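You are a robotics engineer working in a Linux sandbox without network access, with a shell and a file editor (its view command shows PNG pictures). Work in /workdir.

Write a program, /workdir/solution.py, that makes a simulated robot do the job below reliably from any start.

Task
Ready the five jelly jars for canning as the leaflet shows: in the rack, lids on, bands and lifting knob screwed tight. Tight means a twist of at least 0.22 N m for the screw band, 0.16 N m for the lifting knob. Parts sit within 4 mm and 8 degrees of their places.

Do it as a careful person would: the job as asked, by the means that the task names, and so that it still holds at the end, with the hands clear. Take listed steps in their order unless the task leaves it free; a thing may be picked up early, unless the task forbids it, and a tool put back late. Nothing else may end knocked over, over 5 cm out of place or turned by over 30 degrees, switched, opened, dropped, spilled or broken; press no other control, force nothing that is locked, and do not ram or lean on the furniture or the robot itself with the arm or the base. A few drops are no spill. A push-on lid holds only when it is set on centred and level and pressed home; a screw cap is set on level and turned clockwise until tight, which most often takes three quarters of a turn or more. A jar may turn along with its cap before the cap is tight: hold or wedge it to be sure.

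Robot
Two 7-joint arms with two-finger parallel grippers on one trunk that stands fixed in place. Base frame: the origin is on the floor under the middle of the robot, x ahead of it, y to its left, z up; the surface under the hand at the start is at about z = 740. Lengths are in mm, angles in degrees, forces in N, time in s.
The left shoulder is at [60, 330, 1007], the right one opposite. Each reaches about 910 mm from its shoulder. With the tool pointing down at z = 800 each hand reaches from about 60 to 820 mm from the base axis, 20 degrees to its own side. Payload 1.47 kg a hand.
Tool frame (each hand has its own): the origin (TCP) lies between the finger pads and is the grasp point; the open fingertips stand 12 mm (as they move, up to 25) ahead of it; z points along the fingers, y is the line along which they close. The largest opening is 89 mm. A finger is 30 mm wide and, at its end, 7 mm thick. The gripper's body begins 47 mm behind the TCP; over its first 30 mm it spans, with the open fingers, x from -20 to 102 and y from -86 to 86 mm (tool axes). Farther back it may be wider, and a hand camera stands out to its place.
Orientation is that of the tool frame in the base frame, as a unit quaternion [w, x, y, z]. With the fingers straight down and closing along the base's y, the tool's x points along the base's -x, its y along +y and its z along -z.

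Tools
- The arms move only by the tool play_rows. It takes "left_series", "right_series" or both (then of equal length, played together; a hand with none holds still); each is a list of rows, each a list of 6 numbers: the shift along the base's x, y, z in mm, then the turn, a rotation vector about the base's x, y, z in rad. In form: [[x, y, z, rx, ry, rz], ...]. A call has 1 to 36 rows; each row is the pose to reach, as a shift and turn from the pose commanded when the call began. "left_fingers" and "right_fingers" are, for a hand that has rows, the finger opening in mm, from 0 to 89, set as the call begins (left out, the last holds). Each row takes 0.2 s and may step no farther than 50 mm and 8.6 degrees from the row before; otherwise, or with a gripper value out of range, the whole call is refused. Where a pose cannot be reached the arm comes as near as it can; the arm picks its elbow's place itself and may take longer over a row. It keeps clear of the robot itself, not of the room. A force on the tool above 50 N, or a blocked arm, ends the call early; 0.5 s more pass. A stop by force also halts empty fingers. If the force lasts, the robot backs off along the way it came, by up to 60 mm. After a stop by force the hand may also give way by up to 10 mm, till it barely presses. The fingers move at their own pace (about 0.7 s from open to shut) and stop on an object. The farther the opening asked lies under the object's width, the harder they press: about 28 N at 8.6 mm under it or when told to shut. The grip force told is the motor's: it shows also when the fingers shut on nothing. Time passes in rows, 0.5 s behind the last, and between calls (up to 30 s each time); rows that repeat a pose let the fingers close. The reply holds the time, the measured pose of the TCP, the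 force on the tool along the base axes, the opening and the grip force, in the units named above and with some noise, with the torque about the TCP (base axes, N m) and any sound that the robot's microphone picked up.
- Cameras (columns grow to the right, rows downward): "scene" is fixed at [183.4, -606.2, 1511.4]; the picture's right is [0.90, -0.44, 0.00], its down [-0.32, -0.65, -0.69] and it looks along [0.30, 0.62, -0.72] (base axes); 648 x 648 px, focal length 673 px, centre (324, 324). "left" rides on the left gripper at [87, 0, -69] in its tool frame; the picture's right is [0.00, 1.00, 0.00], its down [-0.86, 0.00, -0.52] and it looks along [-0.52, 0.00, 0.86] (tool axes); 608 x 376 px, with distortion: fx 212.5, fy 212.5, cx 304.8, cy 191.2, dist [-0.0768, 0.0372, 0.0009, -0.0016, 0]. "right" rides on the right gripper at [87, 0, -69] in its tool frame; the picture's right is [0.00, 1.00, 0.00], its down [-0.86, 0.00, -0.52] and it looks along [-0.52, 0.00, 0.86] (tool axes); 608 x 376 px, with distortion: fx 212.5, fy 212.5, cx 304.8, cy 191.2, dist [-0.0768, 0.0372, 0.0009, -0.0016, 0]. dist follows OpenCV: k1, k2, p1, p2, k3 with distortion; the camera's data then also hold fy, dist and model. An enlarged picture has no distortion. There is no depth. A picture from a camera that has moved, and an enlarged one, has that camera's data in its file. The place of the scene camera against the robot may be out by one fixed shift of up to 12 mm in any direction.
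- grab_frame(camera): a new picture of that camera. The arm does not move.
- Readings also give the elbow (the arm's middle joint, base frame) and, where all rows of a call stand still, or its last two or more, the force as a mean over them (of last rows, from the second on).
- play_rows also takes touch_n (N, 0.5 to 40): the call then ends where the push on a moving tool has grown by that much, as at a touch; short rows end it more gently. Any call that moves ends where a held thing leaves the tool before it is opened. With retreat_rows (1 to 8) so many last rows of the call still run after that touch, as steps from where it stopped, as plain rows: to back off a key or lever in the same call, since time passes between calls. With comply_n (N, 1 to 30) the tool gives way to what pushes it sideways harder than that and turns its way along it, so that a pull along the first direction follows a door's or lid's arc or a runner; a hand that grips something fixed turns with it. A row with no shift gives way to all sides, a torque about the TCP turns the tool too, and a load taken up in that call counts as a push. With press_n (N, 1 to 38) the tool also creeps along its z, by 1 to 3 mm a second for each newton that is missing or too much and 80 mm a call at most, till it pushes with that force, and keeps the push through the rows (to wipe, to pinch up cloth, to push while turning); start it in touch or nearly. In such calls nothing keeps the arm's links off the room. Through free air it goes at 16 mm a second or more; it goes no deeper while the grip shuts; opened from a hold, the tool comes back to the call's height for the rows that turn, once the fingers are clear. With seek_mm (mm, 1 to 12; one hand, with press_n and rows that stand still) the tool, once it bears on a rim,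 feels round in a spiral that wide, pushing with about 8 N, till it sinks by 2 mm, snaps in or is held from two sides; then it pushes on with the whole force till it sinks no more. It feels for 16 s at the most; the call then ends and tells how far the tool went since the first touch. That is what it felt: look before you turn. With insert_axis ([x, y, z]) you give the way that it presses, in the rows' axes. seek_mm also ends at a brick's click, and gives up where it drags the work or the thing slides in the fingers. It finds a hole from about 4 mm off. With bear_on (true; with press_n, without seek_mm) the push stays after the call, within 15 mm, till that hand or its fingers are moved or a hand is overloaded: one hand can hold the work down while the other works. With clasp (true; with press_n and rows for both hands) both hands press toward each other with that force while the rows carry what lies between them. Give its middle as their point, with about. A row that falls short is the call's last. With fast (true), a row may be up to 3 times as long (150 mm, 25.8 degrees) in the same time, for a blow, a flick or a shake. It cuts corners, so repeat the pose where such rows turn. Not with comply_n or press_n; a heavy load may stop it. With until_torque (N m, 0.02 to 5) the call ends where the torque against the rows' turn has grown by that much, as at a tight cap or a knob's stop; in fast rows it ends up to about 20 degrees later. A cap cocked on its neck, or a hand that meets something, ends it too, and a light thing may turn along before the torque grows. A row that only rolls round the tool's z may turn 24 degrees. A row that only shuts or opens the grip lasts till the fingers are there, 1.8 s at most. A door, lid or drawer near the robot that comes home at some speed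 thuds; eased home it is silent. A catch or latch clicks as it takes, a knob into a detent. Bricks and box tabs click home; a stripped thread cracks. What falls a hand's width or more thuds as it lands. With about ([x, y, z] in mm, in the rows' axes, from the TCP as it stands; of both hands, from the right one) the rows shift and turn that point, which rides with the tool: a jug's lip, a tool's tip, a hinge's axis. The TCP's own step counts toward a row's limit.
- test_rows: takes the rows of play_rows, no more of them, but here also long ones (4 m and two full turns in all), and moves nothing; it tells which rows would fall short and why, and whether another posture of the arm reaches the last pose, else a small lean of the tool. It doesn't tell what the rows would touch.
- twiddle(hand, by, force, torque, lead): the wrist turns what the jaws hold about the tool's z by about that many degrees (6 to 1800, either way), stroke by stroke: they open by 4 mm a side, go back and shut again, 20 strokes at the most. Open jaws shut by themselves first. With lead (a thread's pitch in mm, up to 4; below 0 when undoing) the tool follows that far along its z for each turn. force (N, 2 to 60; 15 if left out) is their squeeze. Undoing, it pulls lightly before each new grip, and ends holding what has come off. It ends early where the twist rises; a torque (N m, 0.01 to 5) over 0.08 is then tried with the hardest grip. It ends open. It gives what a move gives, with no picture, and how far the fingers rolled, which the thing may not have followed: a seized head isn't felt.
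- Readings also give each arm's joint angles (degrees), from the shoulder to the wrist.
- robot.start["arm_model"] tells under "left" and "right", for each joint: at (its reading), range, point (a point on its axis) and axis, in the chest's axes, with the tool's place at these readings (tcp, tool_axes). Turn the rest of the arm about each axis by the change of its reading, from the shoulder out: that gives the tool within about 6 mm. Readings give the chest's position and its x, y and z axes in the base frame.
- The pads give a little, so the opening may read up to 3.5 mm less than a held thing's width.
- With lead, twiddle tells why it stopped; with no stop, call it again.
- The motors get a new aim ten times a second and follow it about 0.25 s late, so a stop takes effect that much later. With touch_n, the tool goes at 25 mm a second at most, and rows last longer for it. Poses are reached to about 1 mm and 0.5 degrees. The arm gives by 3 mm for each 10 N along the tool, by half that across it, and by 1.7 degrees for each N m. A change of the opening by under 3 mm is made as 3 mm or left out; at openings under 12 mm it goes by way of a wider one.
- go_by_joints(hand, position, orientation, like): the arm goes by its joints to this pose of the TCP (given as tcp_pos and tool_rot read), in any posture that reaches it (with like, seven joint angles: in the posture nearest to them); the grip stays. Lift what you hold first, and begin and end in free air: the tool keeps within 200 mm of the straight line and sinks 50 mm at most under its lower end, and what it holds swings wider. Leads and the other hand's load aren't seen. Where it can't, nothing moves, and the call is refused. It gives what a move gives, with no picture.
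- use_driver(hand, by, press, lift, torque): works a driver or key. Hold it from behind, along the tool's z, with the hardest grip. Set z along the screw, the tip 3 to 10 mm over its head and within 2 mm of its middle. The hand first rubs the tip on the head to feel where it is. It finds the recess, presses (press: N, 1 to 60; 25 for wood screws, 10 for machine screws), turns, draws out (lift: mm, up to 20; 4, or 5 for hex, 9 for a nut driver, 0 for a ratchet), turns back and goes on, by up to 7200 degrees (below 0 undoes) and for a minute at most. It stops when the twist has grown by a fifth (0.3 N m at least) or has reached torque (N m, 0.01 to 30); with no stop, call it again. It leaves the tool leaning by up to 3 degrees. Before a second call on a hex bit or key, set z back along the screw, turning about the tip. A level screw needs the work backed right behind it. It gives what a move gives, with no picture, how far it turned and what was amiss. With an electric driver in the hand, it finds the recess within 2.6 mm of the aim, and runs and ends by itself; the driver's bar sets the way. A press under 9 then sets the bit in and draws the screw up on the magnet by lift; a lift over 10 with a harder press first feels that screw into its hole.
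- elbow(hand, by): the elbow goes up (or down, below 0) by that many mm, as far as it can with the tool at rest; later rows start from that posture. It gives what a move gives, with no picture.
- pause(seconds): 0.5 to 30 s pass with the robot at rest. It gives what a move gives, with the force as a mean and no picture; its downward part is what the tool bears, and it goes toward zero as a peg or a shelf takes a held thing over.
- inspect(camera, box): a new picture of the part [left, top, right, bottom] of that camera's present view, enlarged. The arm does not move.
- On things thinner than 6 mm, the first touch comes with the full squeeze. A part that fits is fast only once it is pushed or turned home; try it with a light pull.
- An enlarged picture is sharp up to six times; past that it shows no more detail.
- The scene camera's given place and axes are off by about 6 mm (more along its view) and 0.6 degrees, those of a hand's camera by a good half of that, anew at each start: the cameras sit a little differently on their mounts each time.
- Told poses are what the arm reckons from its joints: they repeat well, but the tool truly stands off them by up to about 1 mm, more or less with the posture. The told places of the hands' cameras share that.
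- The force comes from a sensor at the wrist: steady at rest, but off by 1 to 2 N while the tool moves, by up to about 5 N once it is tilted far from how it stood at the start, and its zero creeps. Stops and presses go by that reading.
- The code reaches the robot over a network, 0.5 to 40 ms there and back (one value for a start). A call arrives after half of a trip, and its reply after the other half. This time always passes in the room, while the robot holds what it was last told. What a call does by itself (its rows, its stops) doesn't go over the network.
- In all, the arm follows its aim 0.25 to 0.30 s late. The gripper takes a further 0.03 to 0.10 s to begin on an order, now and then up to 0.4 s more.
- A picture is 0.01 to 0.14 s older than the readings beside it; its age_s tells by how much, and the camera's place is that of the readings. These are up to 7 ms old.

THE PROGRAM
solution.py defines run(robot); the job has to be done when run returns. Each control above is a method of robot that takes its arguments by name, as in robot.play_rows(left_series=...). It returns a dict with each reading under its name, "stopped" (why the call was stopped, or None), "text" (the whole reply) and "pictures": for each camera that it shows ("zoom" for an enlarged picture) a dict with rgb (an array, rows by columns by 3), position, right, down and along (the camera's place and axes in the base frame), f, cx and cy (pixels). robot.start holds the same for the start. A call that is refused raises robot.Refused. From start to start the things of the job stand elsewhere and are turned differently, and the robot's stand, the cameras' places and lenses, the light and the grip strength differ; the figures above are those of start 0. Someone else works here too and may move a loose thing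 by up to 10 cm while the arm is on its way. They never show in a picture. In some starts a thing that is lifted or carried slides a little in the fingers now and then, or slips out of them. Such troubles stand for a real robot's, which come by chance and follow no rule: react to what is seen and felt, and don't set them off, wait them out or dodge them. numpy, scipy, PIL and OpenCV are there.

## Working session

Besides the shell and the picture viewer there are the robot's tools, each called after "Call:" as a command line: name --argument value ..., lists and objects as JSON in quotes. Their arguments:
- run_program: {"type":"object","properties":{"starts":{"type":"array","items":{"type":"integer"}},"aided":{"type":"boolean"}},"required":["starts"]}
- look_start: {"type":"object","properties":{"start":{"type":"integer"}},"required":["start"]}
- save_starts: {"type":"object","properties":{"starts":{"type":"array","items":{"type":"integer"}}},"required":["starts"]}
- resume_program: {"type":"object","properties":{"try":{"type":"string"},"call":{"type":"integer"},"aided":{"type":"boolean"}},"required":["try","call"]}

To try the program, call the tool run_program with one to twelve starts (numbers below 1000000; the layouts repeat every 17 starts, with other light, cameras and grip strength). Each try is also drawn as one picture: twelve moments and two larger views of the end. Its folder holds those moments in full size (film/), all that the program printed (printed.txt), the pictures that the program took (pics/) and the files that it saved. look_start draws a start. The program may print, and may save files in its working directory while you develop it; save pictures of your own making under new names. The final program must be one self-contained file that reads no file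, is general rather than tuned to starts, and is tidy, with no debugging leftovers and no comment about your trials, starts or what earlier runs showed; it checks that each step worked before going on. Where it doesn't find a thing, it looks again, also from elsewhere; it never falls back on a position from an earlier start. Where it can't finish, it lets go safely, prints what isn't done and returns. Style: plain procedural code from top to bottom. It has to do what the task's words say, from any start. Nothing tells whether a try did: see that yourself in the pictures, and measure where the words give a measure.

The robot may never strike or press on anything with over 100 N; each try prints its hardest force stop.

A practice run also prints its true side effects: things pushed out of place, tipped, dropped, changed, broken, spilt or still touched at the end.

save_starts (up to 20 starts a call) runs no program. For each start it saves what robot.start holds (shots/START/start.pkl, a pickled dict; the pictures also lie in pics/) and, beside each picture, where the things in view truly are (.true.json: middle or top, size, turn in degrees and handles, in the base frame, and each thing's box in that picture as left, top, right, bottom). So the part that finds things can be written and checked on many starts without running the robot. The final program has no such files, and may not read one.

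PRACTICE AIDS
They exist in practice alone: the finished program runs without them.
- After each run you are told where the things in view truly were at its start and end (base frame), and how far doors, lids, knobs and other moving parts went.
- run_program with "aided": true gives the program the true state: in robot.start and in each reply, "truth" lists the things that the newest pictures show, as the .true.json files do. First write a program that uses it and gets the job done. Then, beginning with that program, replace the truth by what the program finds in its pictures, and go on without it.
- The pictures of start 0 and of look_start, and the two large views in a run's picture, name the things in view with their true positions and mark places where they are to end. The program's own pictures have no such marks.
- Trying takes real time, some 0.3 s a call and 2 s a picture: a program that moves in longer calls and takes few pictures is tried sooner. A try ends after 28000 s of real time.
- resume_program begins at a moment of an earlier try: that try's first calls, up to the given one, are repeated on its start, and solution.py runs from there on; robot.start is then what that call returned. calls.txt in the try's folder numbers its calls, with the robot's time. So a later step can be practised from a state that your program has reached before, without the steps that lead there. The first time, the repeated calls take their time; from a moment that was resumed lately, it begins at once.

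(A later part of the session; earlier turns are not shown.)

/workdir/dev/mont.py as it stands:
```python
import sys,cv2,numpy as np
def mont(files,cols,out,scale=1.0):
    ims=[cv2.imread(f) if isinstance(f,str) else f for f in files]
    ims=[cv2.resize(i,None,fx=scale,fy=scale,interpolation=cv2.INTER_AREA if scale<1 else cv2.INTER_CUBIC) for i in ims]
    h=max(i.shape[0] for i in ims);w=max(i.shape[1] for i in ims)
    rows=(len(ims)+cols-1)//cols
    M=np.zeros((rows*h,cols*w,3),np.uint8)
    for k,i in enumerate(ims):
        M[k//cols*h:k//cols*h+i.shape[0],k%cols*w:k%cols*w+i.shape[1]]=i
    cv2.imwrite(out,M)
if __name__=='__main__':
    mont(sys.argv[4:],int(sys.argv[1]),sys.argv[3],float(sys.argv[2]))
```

View /workdir/tmp/a.png

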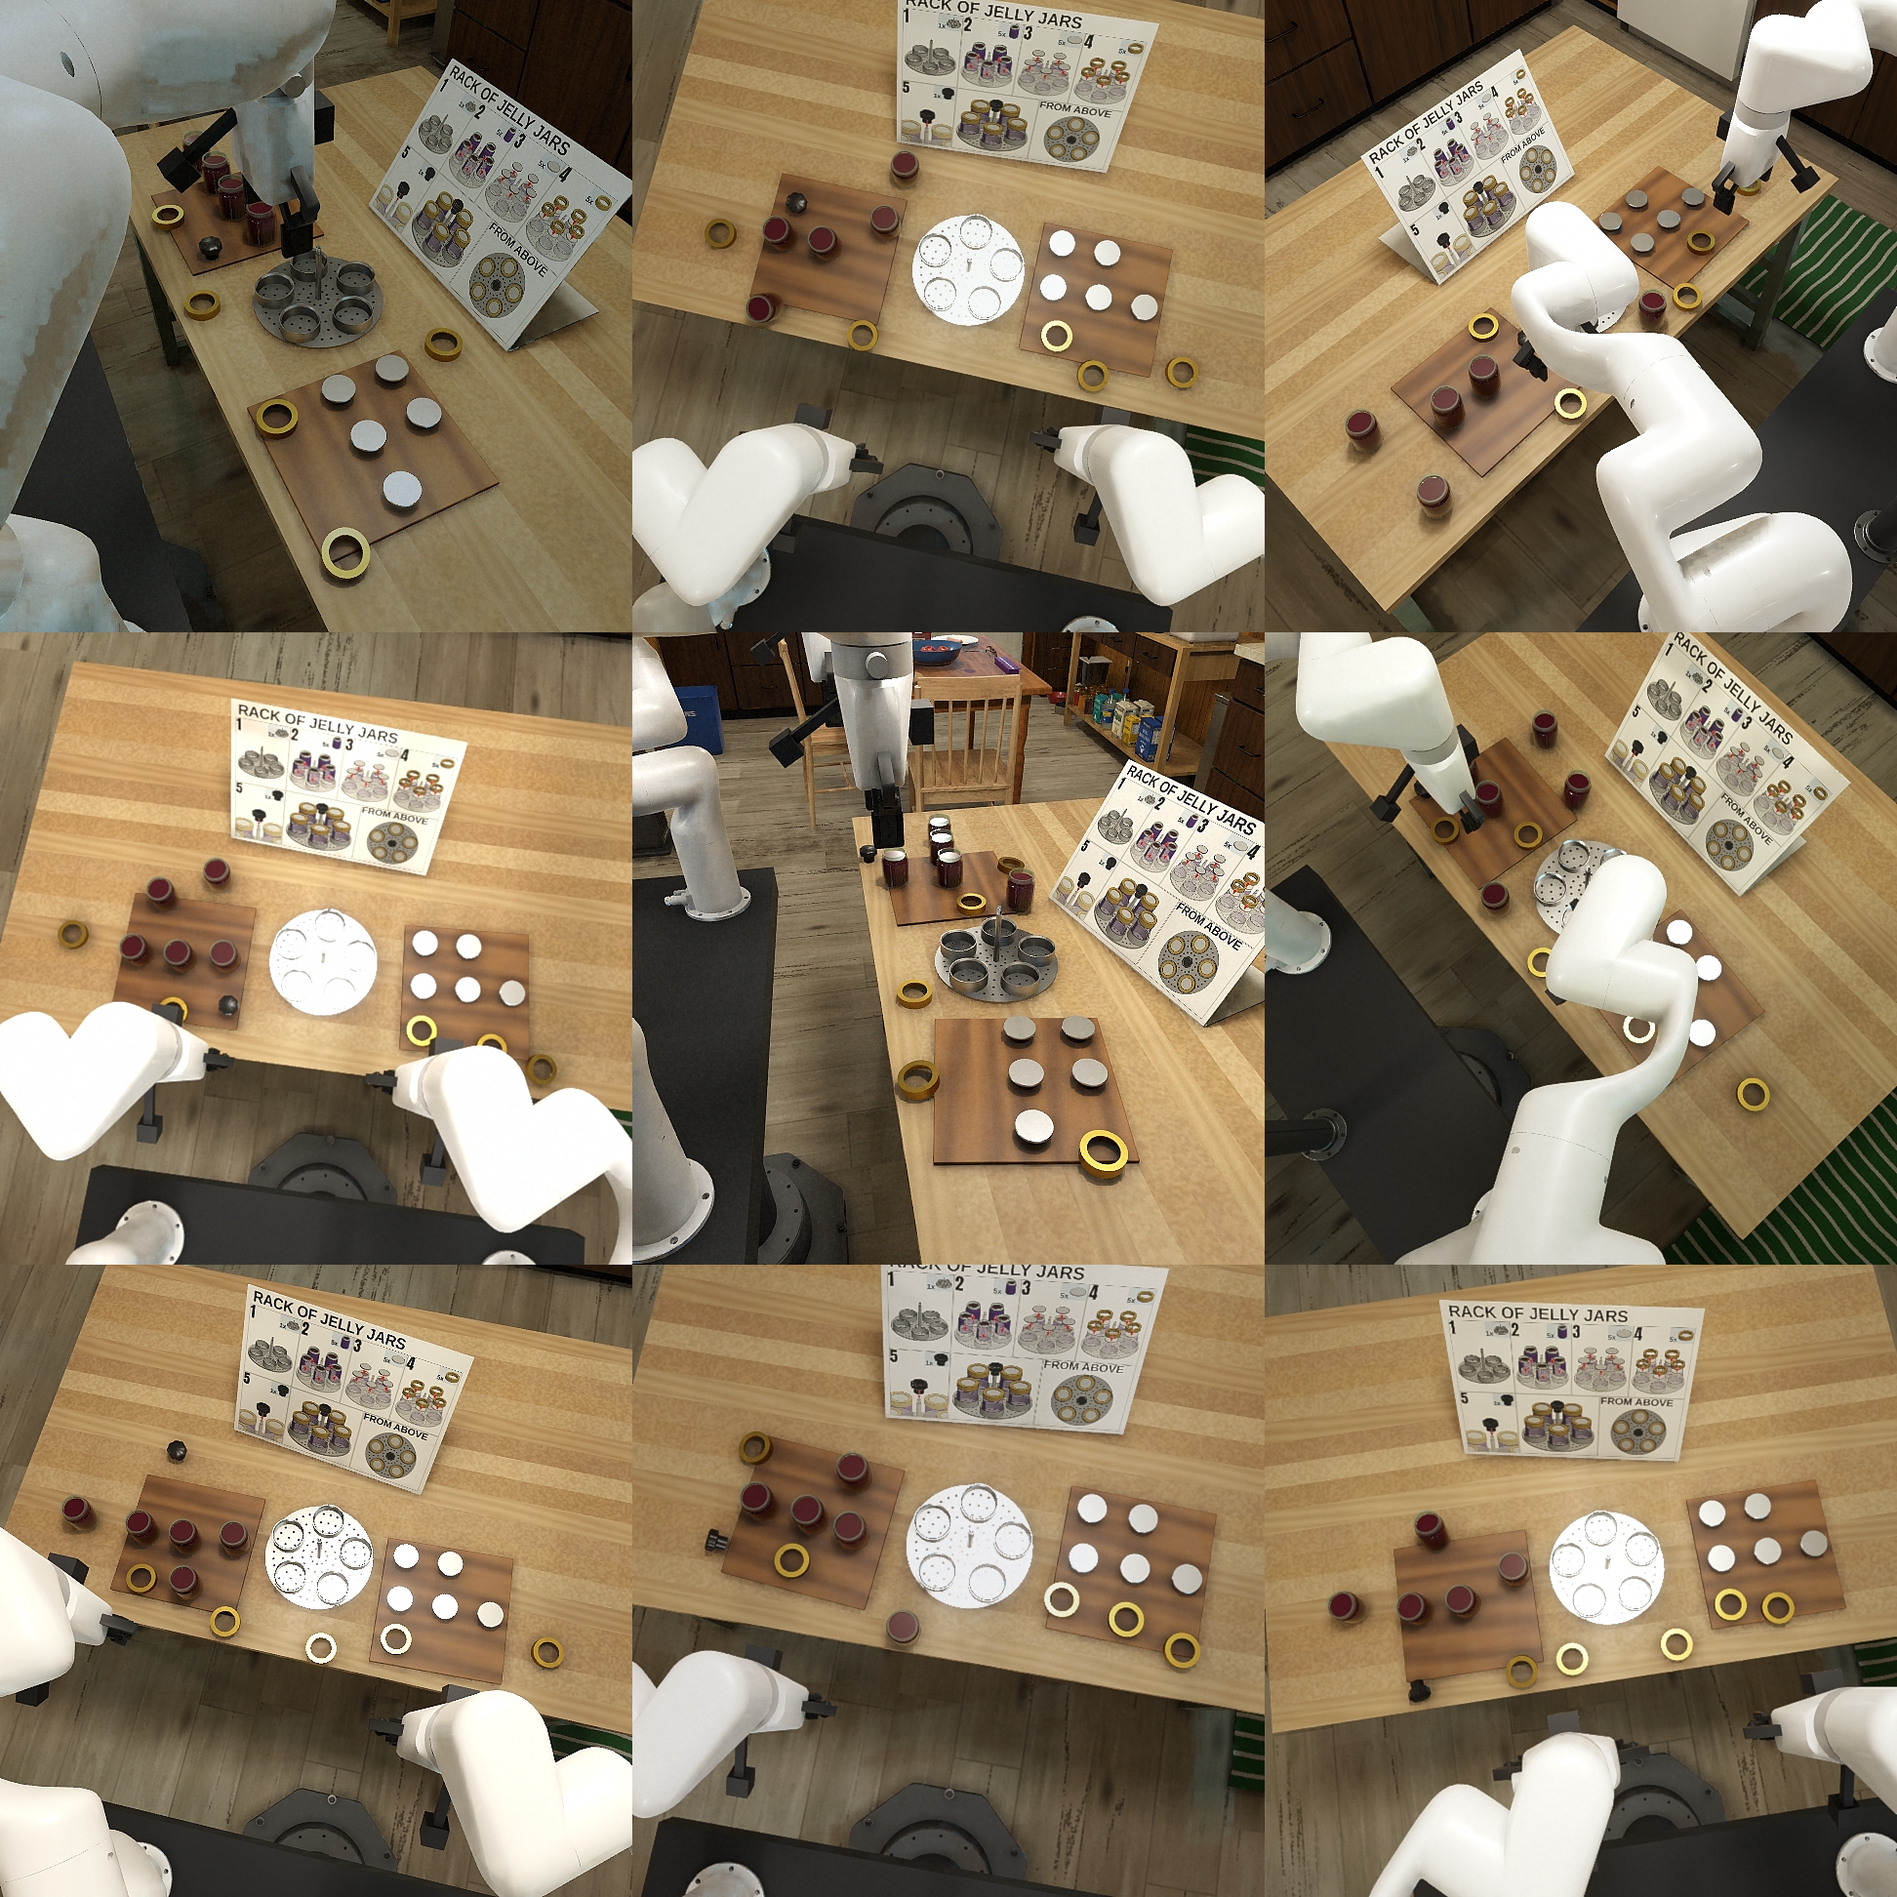

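View /workdir/tmp/b.png

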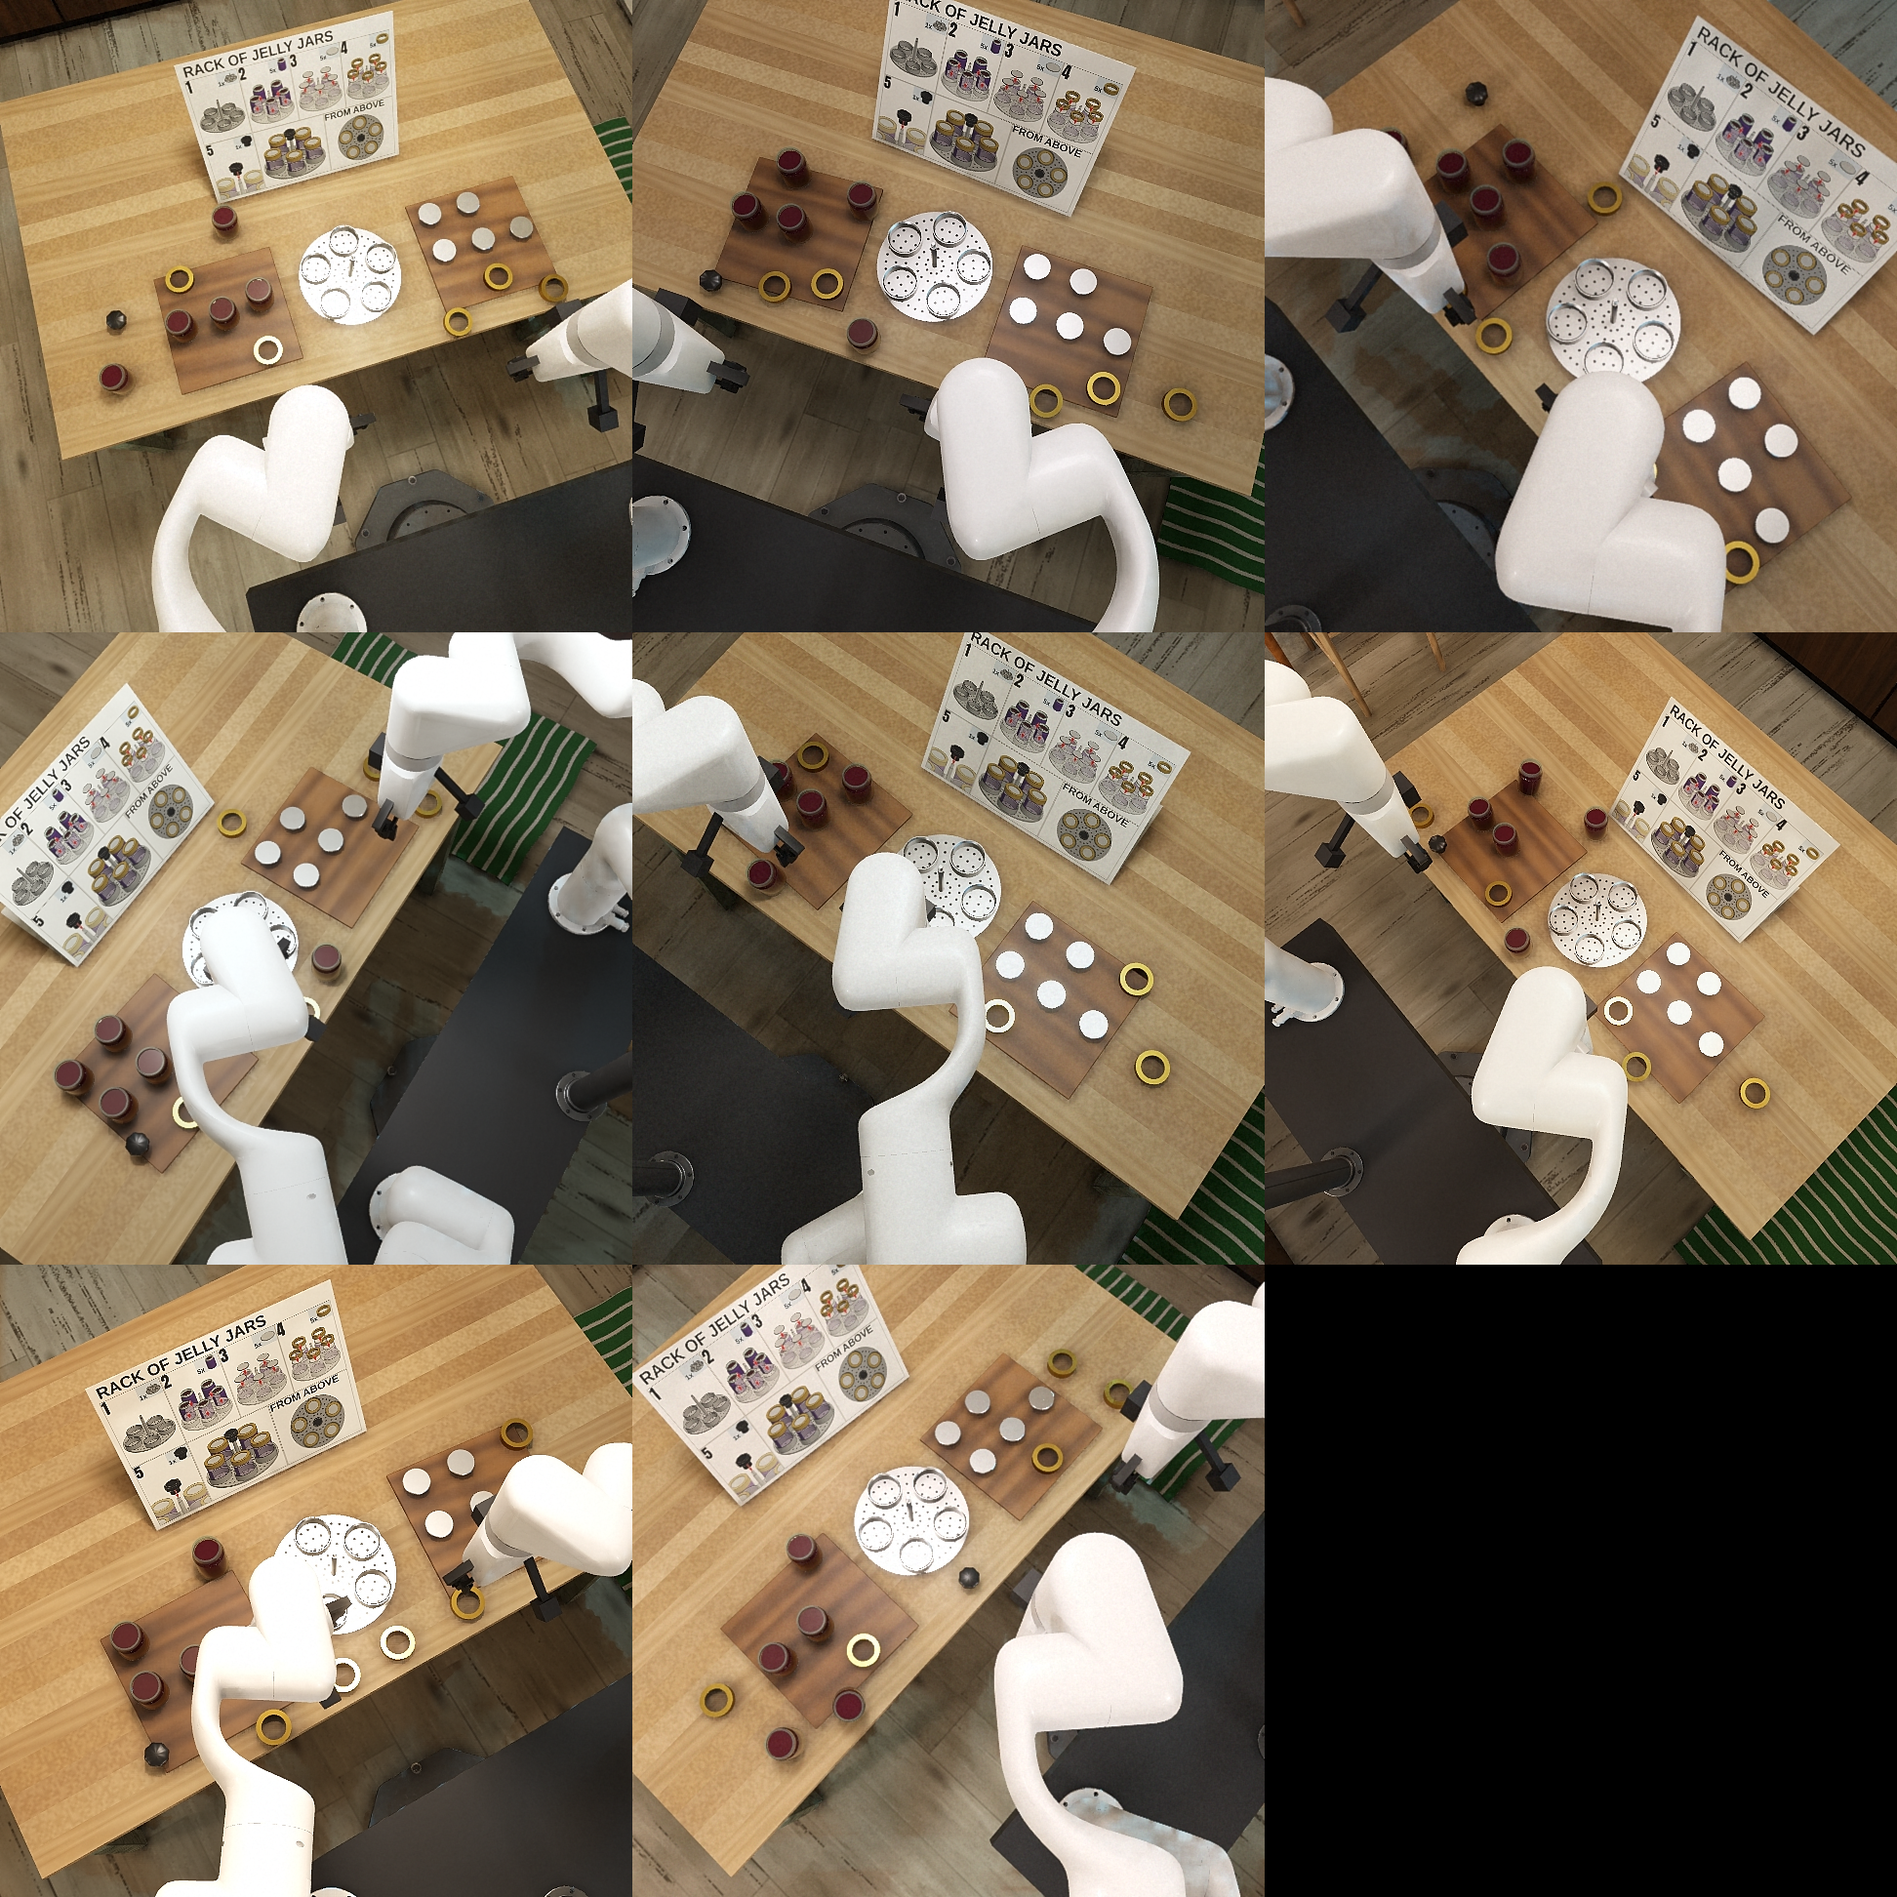

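```bash
cd /workdir; cat > solution.py <<'E'
import numpy as np, cv2, pickle
def run(robot):
    print(robot.start.get('truth'))
    for i,(cam,box) in enumerate([('scene',[425,125,648,345]),('scene',[425,125,540,240]),('scene',[530,170,648,290]),('scene',[425,210,535,320]),('scene',[300,265,440,385]),('scene',[215,170,345,290]),('scene',[355,380,480,480]),('scene',[260,345,330,490]), ('scene',[220,200,262,242])]):
        r=robot.inspect(camera=cam,box=box)
        p=r['pictures']
        print(r['text'], {k:{a:(b if a!='rgb' else b.shape) for a,b in v.items()} for k,v in p.items()})
        print(r.get('truth'))
E
```

```text
(no output)
```

Call:
run_program --starts '[4]' --aided true

```text
start 4: the program ran to its end; ended at 0 s after 9 calls; force stops 0; side effects: none; picture: runs/003_start4/film.png
truly, at the start (base frame, mm): canner rack middle [560.0, 40.0, 799.0], turned -90.0 degrees; plum jelly jar middle [530.0, 398.0, 783.0], turned -90.0 degrees; flat jar lid middle [547.0, -146.0, 763.0], turned -100.0 degrees; plum jelly jar middle [530.0, 310.0, 783.0], turned -90.0 degrees; flat jar lid middle [531.0, -233.0, 763.0], turned -100.0 degrees; plum jelly jar middle [541.0, 492.0, 776.0], turned -43.0 degrees; flat jar lid middle [515.0, -319.0, 763.0], turned -100.0 degrees; plum jelly jar middle [420.0, 337.0, 783.0], turned 50.0 degrees; flat jar lid middle [633.0, -162.0, 763.0], turned -100.0 degrees; plum jelly jar middle [649.0, 200.0, 783.0], turned 153.0 degrees; flat jar lid middle [617.0, -249.0, 763.0], turned -100.0 degrees; screw band middle [406.0, -23.0, 748.0], turned -179.0 degrees; screw band middle [385.0, -206.0, 752.0], turned 46.0 degrees; screw band middle [588.0, -367.0, 755.0], turned 77.0 degrees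; screw band middle [554.0, 212.0, 755.0], turned -60.0 degrees; screw band middle [674.0, 350.0, 752.0], turned 51.0 degrees
truly, at the end (base frame, mm): canner rack middle [560.0, 40.0, 799.0], turned -90.0 degrees; plum jelly jar middle [530.0, 398.0, 783.0], turned -90.0 degrees; flat jar lid middle [547.0, -146.0, 763.0], turned -100.0 degrees; plum jelly jar middle [530.0, 310.0, 783.0], turned -90.0 degrees; flat jar lid middle [531.0, -233.0, 763.0], turned -100.0 degrees; plum jelly jar middle [541.0, 492.0, 776.0], turned -43.0 degrees; flat jar lid middle [515.0, -319.0, 763.0], turned -100.0 degrees; plum jelly jar middle [420.0, 337.0, 783.0], turned 50.0 degrees; flat jar lid middle [633.0, -162.0, 763.0], turned -100.0 degrees; plum jelly jar middle [649.0, 200.0, 783.0], turned 153.0 degrees; flat jar lid middle [617.0, -249.0, 763.0], turned -100.0 degrees; screw band middle [406.0, -23.0, 748.0], turned -179.0 degrees; screw band middle [385.0, -206.0, 752.0], turned 46.0 degrees; screw band middle [588.0, -367.0, 755.0], turned 77.0 degrees; screw band middle [554.0, 212.0, 755.0], turned -60.0 degrees; screw band middle [674.0, 350.0, 752.0], turned 51.0 degrees
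06.4]), 'right': array([ 0.9802, -0.1981,  0.    ]), 'down': array([-0.1193, -0.5905, -0.7982]), 'along': array([ 0.1581,  0.7824, -0.6024]), 'f': 9520.4, 'cx': 1604.6, 'cy': 1913.1, 'age_s': 0.088, 'rgb': (648, 648, 3)}}
[{'name': 'canner rack', 'centre': [560.0, 40.0, 799.0], 'size': [216.0, 216.0, 119.0], 'yaw': -90.0, 'tilt': 0, 'foot_top_z': [740.0, 859.0]}, {'name': 'plum jelly jar', 'centre': [530.0, 398.0, 783.0], 'size': [55.0, 55.0, 72.0], 'yaw': -90.0, 'tilt': 0, 'foot_top_z': [747.0, 819.0]}, {'name': 'flat jar lid', 'centre': [547.0, -146.0, 763.0], 'size': [50.0, 50.0, 5.0], 'yaw': -100.0, 'tilt': 0, 'foot_top_z': [761.0, 766.0]}, {'name': 'plum jelly jar', 'centre': [530.0, 310.0, 783.0], 'size': [55.0, 55.0, 72.0], 'yaw': -90.0, 'tilt': 0, 'foot_top_z': [747.0, 819.0]}, {'name': 'flat jar lid', 'centre': [531.0, -233.0, 763.0], 'size': [50.0, 50.0, 5.0], 'yaw': -100.0, 'tilt': 0, 'foot_top_z': [761.0, 766.0]}, {'name': 'plum jelly jar', 'centre': [541.0, 492.0, 776.0], 'size': [55.0, 55.0, 72.0], 'yaw': -43.0, 'tilt': 0, 'foot_top_z': [740.0, 812.0]}, {'name': 'flat jar lid', 'centre': [515.0, -319.0, 763.0], 'size': [50.0, 50.0, 5.0], 'yaw': -100.0, 'tilt': 0, 'foot_top_z': [761.0, 766.0]}, {'name': 'plum jelly jar', 'centre': [420.0, 337.0, 783.0], 'size': [55.0, 55.0, 72.0], 'yaw': 50.0, 'tilt': 0, 'foot_top_z': [747.0, 819.0]}, {'name': 'flat jar lid', 'centre': [633.0, -162.0, 763.0], 'size': [50.0, 50.0, 5.0], 'yaw': -100.0, 'tilt': 0, 'foot_top_z': [761.0, 766.0]}, {'name': 'plum jelly jar', 'centre': [649.0, 200.0, 783.0], 'size': [55.0, 55.0, 72.0], 'yaw': 153.0, 'tilt': 0, 'foot_top_z': [747.0, 819.0]}, {'name': 'flat jar lid', 'centre': [617.0, -249.0, 763.0], 'size': [50.0, 50.0, 5.0], 'yaw': -100.0, 'tilt': 0, 'foot_top_z': [761.0, 766.0]}, {'name':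 'screw band', 'centre': [406.0, -23.0, 748.0], 'size': [58.0, 58.0, 16.0], 'yaw': -179.0, 'tilt': 0, 'foot_top_z': [740.0, 755.0]}, {'name': 'screw band', 'centre': [385.0, -206.0, 752.0], 'size': [58.0, 58.0, 16.0], 'yaw': 46.0, 'tilt': 8, 'foot_top_z': [738.0, 765.0]}, {'name': 'screw band', 'centre': [588.0, -367.0, 755.0], 'size': [58.0, 58.0, 16.0], 'yaw': 77.0, 'tilt': 0, 'foot_top_z': [747.0, 762.0]}, {'name': 'screw band', 'centre': [554.0, 212.0, 755.0], 'size': [58.0, 58.0, 16.0], 'yaw': -60.0, 'tilt': 0, 'foot_top_z': [747.0, 762.0]}, {'name': 'screw band', 'centre': [674.0, 350.0, 752.0], 'size': [58.0, 58.0, 16.0], 'yaw': 51.0, 'tilt': 9, 'foot_top_z': [738.0, 766.0]}]
```

```bash
cd /workdir; ls -R runs/003_start4; cat runs/003_start4/calls.txt; head -c 1500 runs/003_start4/printed.txt | tail -c 300; python3 dev/mont.py 3 1 tmp/a.png runs/003_start4/pics/00[1-9]*.png
```

```text
runs/003_start4:
calls.txt
film
film.png
pics
printed.txt
solution.py

runs/003_start4/film:
00_0s.png
01_0s.png
02_0s.png
03_0s.png
04_0s.png
05_0s.png
06_0s.png
07_0s.png
08_0s.png
09_0s.png
10_0s.png
11_0s.png

runs/003_start4/pics:
000_left.json
000_left.png
000_right.json
000_right.png
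000_scene.json
000_scene.png
001_zoom.json
001_zoom.png
002_zoom.json
002_zoom.png
003_zoom.json
003_zoom.png
004_zoom.json
004_zoom.png
005_zoom.json
005_zoom.png
006_zoom.json
006_zoom.png
007_zoom.json
007_zoom.png
008_zoom.json
008_zoom.png
009_zoom.json
009_zoom.png
1 0.1 s inspect
2 0.1 s inspect
3 0.1 s inspect
4 0.2 s inspect
5 0.2 s inspect
6 0.2 s inspect
7 0.3 s inspect
8 0.3 s inspect
9 0.4 s inspect
63.0], 'size': [50.0, 50.0, 5.0], 'yaw': -100.0, 'tilt': 0, 'foot_top_z': [761.0, 766.0]}, {'name': 'plum jelly jar', 'centre': [649.0, 200.0, 783.0], 'size': [55.0, 55.0, 72.0], 'yaw': 153.0, 'tilt': 0, 'foot_top_z': [747.0, 819.0]}, {'name': 'flat jar lid', 'centre': [617.0, -249.0, 763.0], 'size'
```

View /workdir/tmp/a.png

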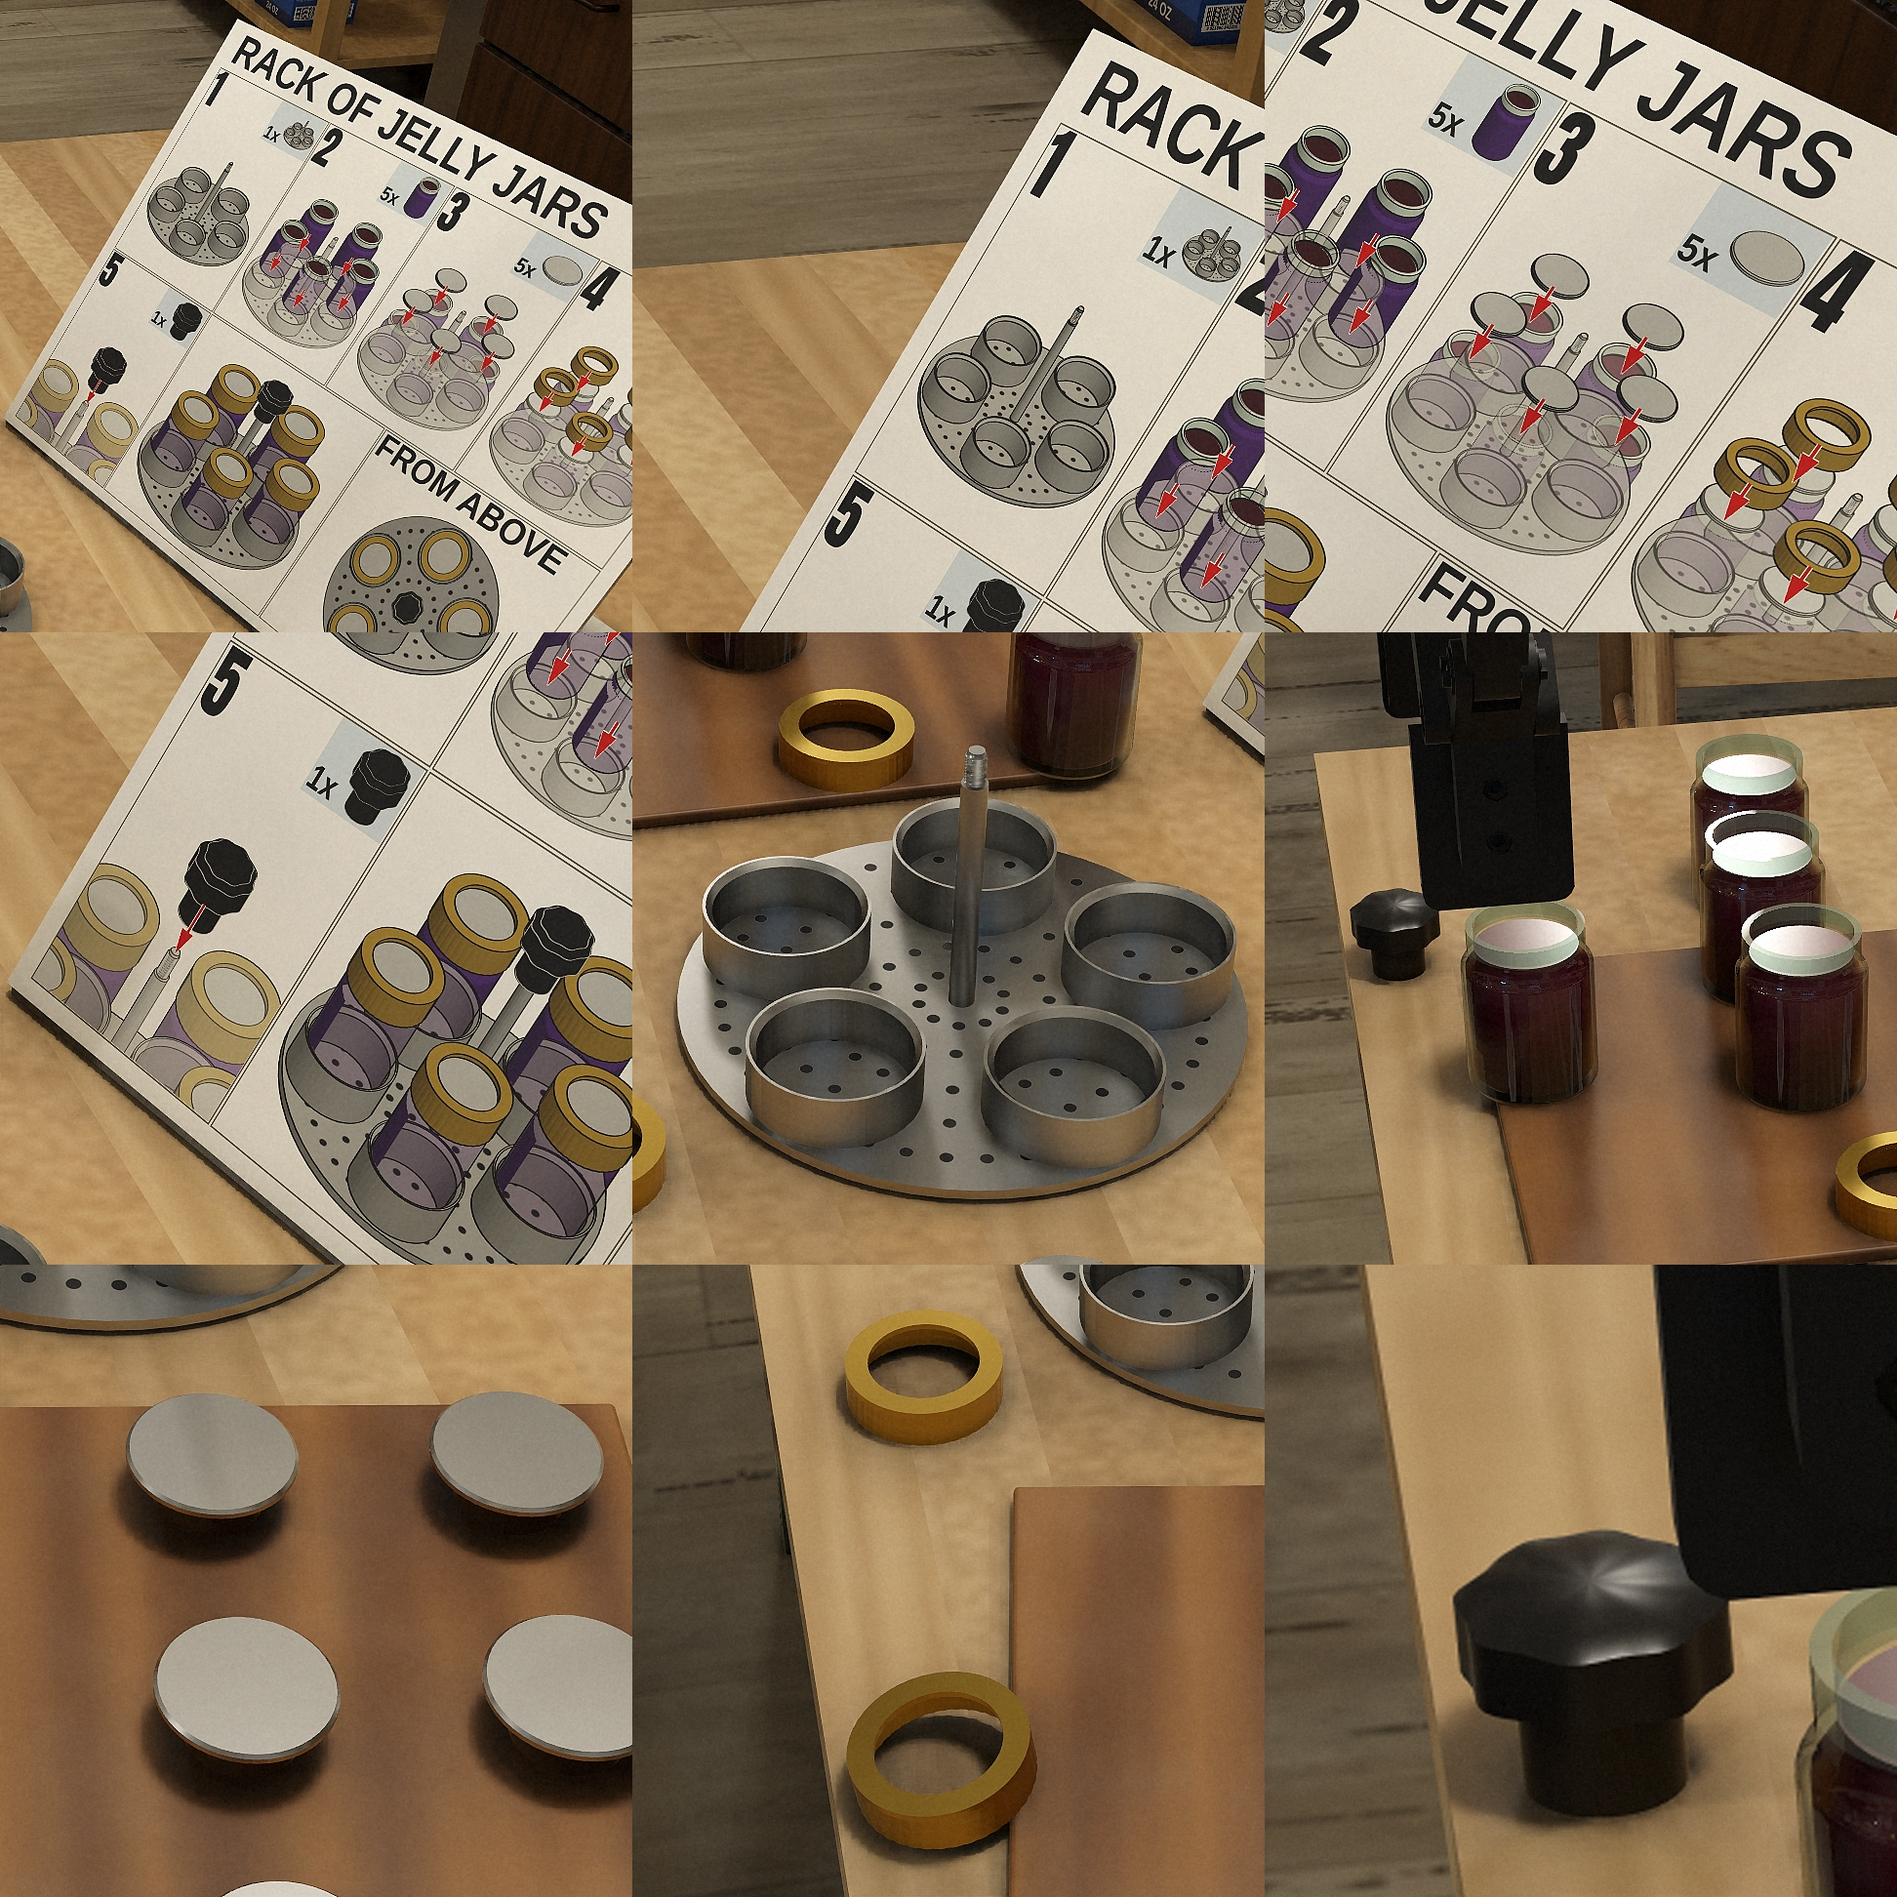

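```bash
cd /workdir; python3 - <<'E'
import pickle,numpy as np
for s in range(17):
    d=pickle.load(open(f'shots/{s}/start.pkl','rb'))
    m=d['arm_model']
    print(s,d['chest position'],d['chest axes'][0],m['left']['point'][0],m['right']['point'][0],d['left_tcp_pos'],d['right_tcp_pos'],d['pictures']['left']['f'],d['pictures']['left']['cx'],d['pictures']['left']['rgb'].shape,d['pictures']['scene']['position'],d['pictures']['scene']['f'])
E
python3 dev/mont.py 3 1 tmp/a.png shots/{1,7,8}/pics/000_left.png shots/{1,7,8}/pics/000_right.png shots/{3,9,15}/pics/000_left.png
```

```text
0 [0.0, -0.1, 1007.1] [1.0, 0.0004, 0.0] [60.0, 330.0, 0.0] [60.0, -330.0, 0.0] [407.5, 219.6, 1089.7] [376.5, -108.3, 1101.1] 212.5 304.8 (376, 608, 3) [ 183.4 -606.2 1511.4] 672.9
1 [-0.0, -0.0, 1006.9] [1.0, 0.0004, 0.0] [60.0, 330.0, 0.0] [60.0, -330.0, 0.0] [356.7, 162.1, 1120.8] [428.6, -175.6, 1072.0] 212.5 304.8 (376, 608, 3) [ 450.2   18.4 1903.5] 625.9
2 [-0.0, -0.1, 1007.1] [1.0, 0.0004, 0.0] [60.0, 330.0, 0.0] [60.0, -330.0, 0.0] [398.8, 235.1, 1046.1] [368.2, -135.1, 1126.0] 212.5 304.8 (376, 608, 3) [ -17.4  641.1 1975.9] 762.3
3 [-0.2, -0.1, 1007.1] [1.0, 0.0004, 0.0] [60.0, 330.0, 0.0] [60.0, -330.0, 0.0] [382.9, 260.0, 1088.6] [384.3, -77.2, 1123.6] 212.5 304.8 (376, 608, 3) [ 370.    80.8 1922.2] 604.4
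4 [0.0, -0.1, 1007.0] [1.0, 0.0004, 0.0] [60.0, 330.0, 0.0] [60.0, -330.0, 0.0] [328.1, 213.1, 1137.3] [365.5, -140.6, 1116.6] 212.5 304.8 (376, 608, 3) [ 312.6 -759.7 1406.4] 617.1
5 [0.1, -0.1, 1006.9] [1.0, 0.0, 0.0] [60.0, 330.0, 0.0] [60.0, -330.0, 0.0] [419.1, 197.2, 1051.4] [440.2, -143.1, 1037.6] 212.5 304.8 (376, 608, 3) [ 266.2 -274.4 1818.6] 586.9
6 [0.2, 0.0, 1006.9] [1.0, 0.0, 0.0] [60.0, 330.0, 0.0] [60.0, -330.0, 0.0] [431.7, 390.0, 1143.5] [386.5, -63.8, 1143.0] 212.5 304.8 (376, 608, 3) [ 351.9   81.1 1894. ] 611.6
7 [0.2, -0.0, 1006.8] [1.0, 0.0, 0.0] [60.0, 330.0, 0.0] [60.0, -330.0, 0.0] [390.9, 247.8, 1055.9] [462.2, -653.8, 1106.6] 212.5 304.8 (376, 608, 3) [ 410.2   30.1 1974.4] 751.5
8 [-0.1, 0.0, 1007.1] [1.0, 0.0004, 0.0] [60.0, 330.0, 0.0] [60.0, -330.0, 0.0] [365.2, 141.6, 1114.7] [366.0, -139.2, 1103.9] 212.5 304.8 (376, 608, 3) [ 441.5  123.7 1875.2] 616.9
9 [-0.1, -0.1, 1007.1] [1.0, 0.0004, 0.0] [60.0, 330.0, 0.0] [60.0, -330.0, 0.0] [376.5, 269.0, 1071.5] [382.0, -86.6, 1075.8] 212.5 304.8 (376, 608, 3) [ 347.8  284.6 1864.3] 572.3
10 [0.1, 0.1, 1007.1] [1.0, 0.0004, 0.0] [60.0, 330.0, 0.0] [60.0, -330.0, 0.0] [334.2, 203.9, 1144.8] [374.3, -117.3, 1084.0] 212.5 304.8 (376, 608, 3) [ 313.  -104.6 1854. ] 639.6
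11 [0.0, 0.1, 1007.1] [1.0, 0.0004, 0.0] [60.0, 330.0, 0.0] [60.0, -330.0, 0.0] [364.7, 143.1, 1089.1] [367.9, -133.9, 1132.8] 212.5 304.8 (376, 608, 3) [ 302.  -163.7 1867.7] 741.0
12 [-0.0, -0.1, 1007.1] [1.0, 0.0004, 0.0] [60.0, 330.0, 0.0] [60.0, -330.0, 0.0] [396.1, 238.9, 1107.2] [374.5, -114.3, 1144.7] 212.5 304.8 (376, 608, 3) [ 171.3  432.4 2148.1] 819.0
13 [0.1, 0.0, 1007.1] [1.0, 0.0, 0.0] [60.0, 330.0, 0.0] [60.0, -330.0, 0.0] [380.0, 93.0, 1140.5] [355.6, -163.2, 1139.3] 212.5 304.8 (376, 608, 3) [ 160.9 -371.4 2171.9] 848.5
14 [-0.3, 0.0, 1006.8] [1.0, 0.0004, 0.0] [60.0, 330.0, 0.0] [60.0, -330.0, 0.0] [384.6, 256.6, 1105.3] [368.2, -134.3, 1097.2] 212.5 304.8 (376, 608, 3) [ 341.  -240.2 1870.8] 556.6
15 [0.1, -0.0, 1007.0] [1.0, 0.0004, 0.0] [60.0, 330.0, 0.0] [60.0, -330.0, 0.0] [423.0, 187.9, 1051.6] [379.9, -95.5, 1076.9] 212.5 304.8 (376, 608, 3) [ 185.8  278.9 2197. ] 890.2
16 [-0.0, 0.0, 1007.0] [1.0, 0.0004, 0.0] [60.0, 330.0, 0.0] [60.0, -330.0, 0.0] [329.2, 212.5, 1123.5] [386.0, -66.9, 1081.1] 212.5 304.8 (376, 608, 3) [ 334.   378.7 1870.9] 645.4
```

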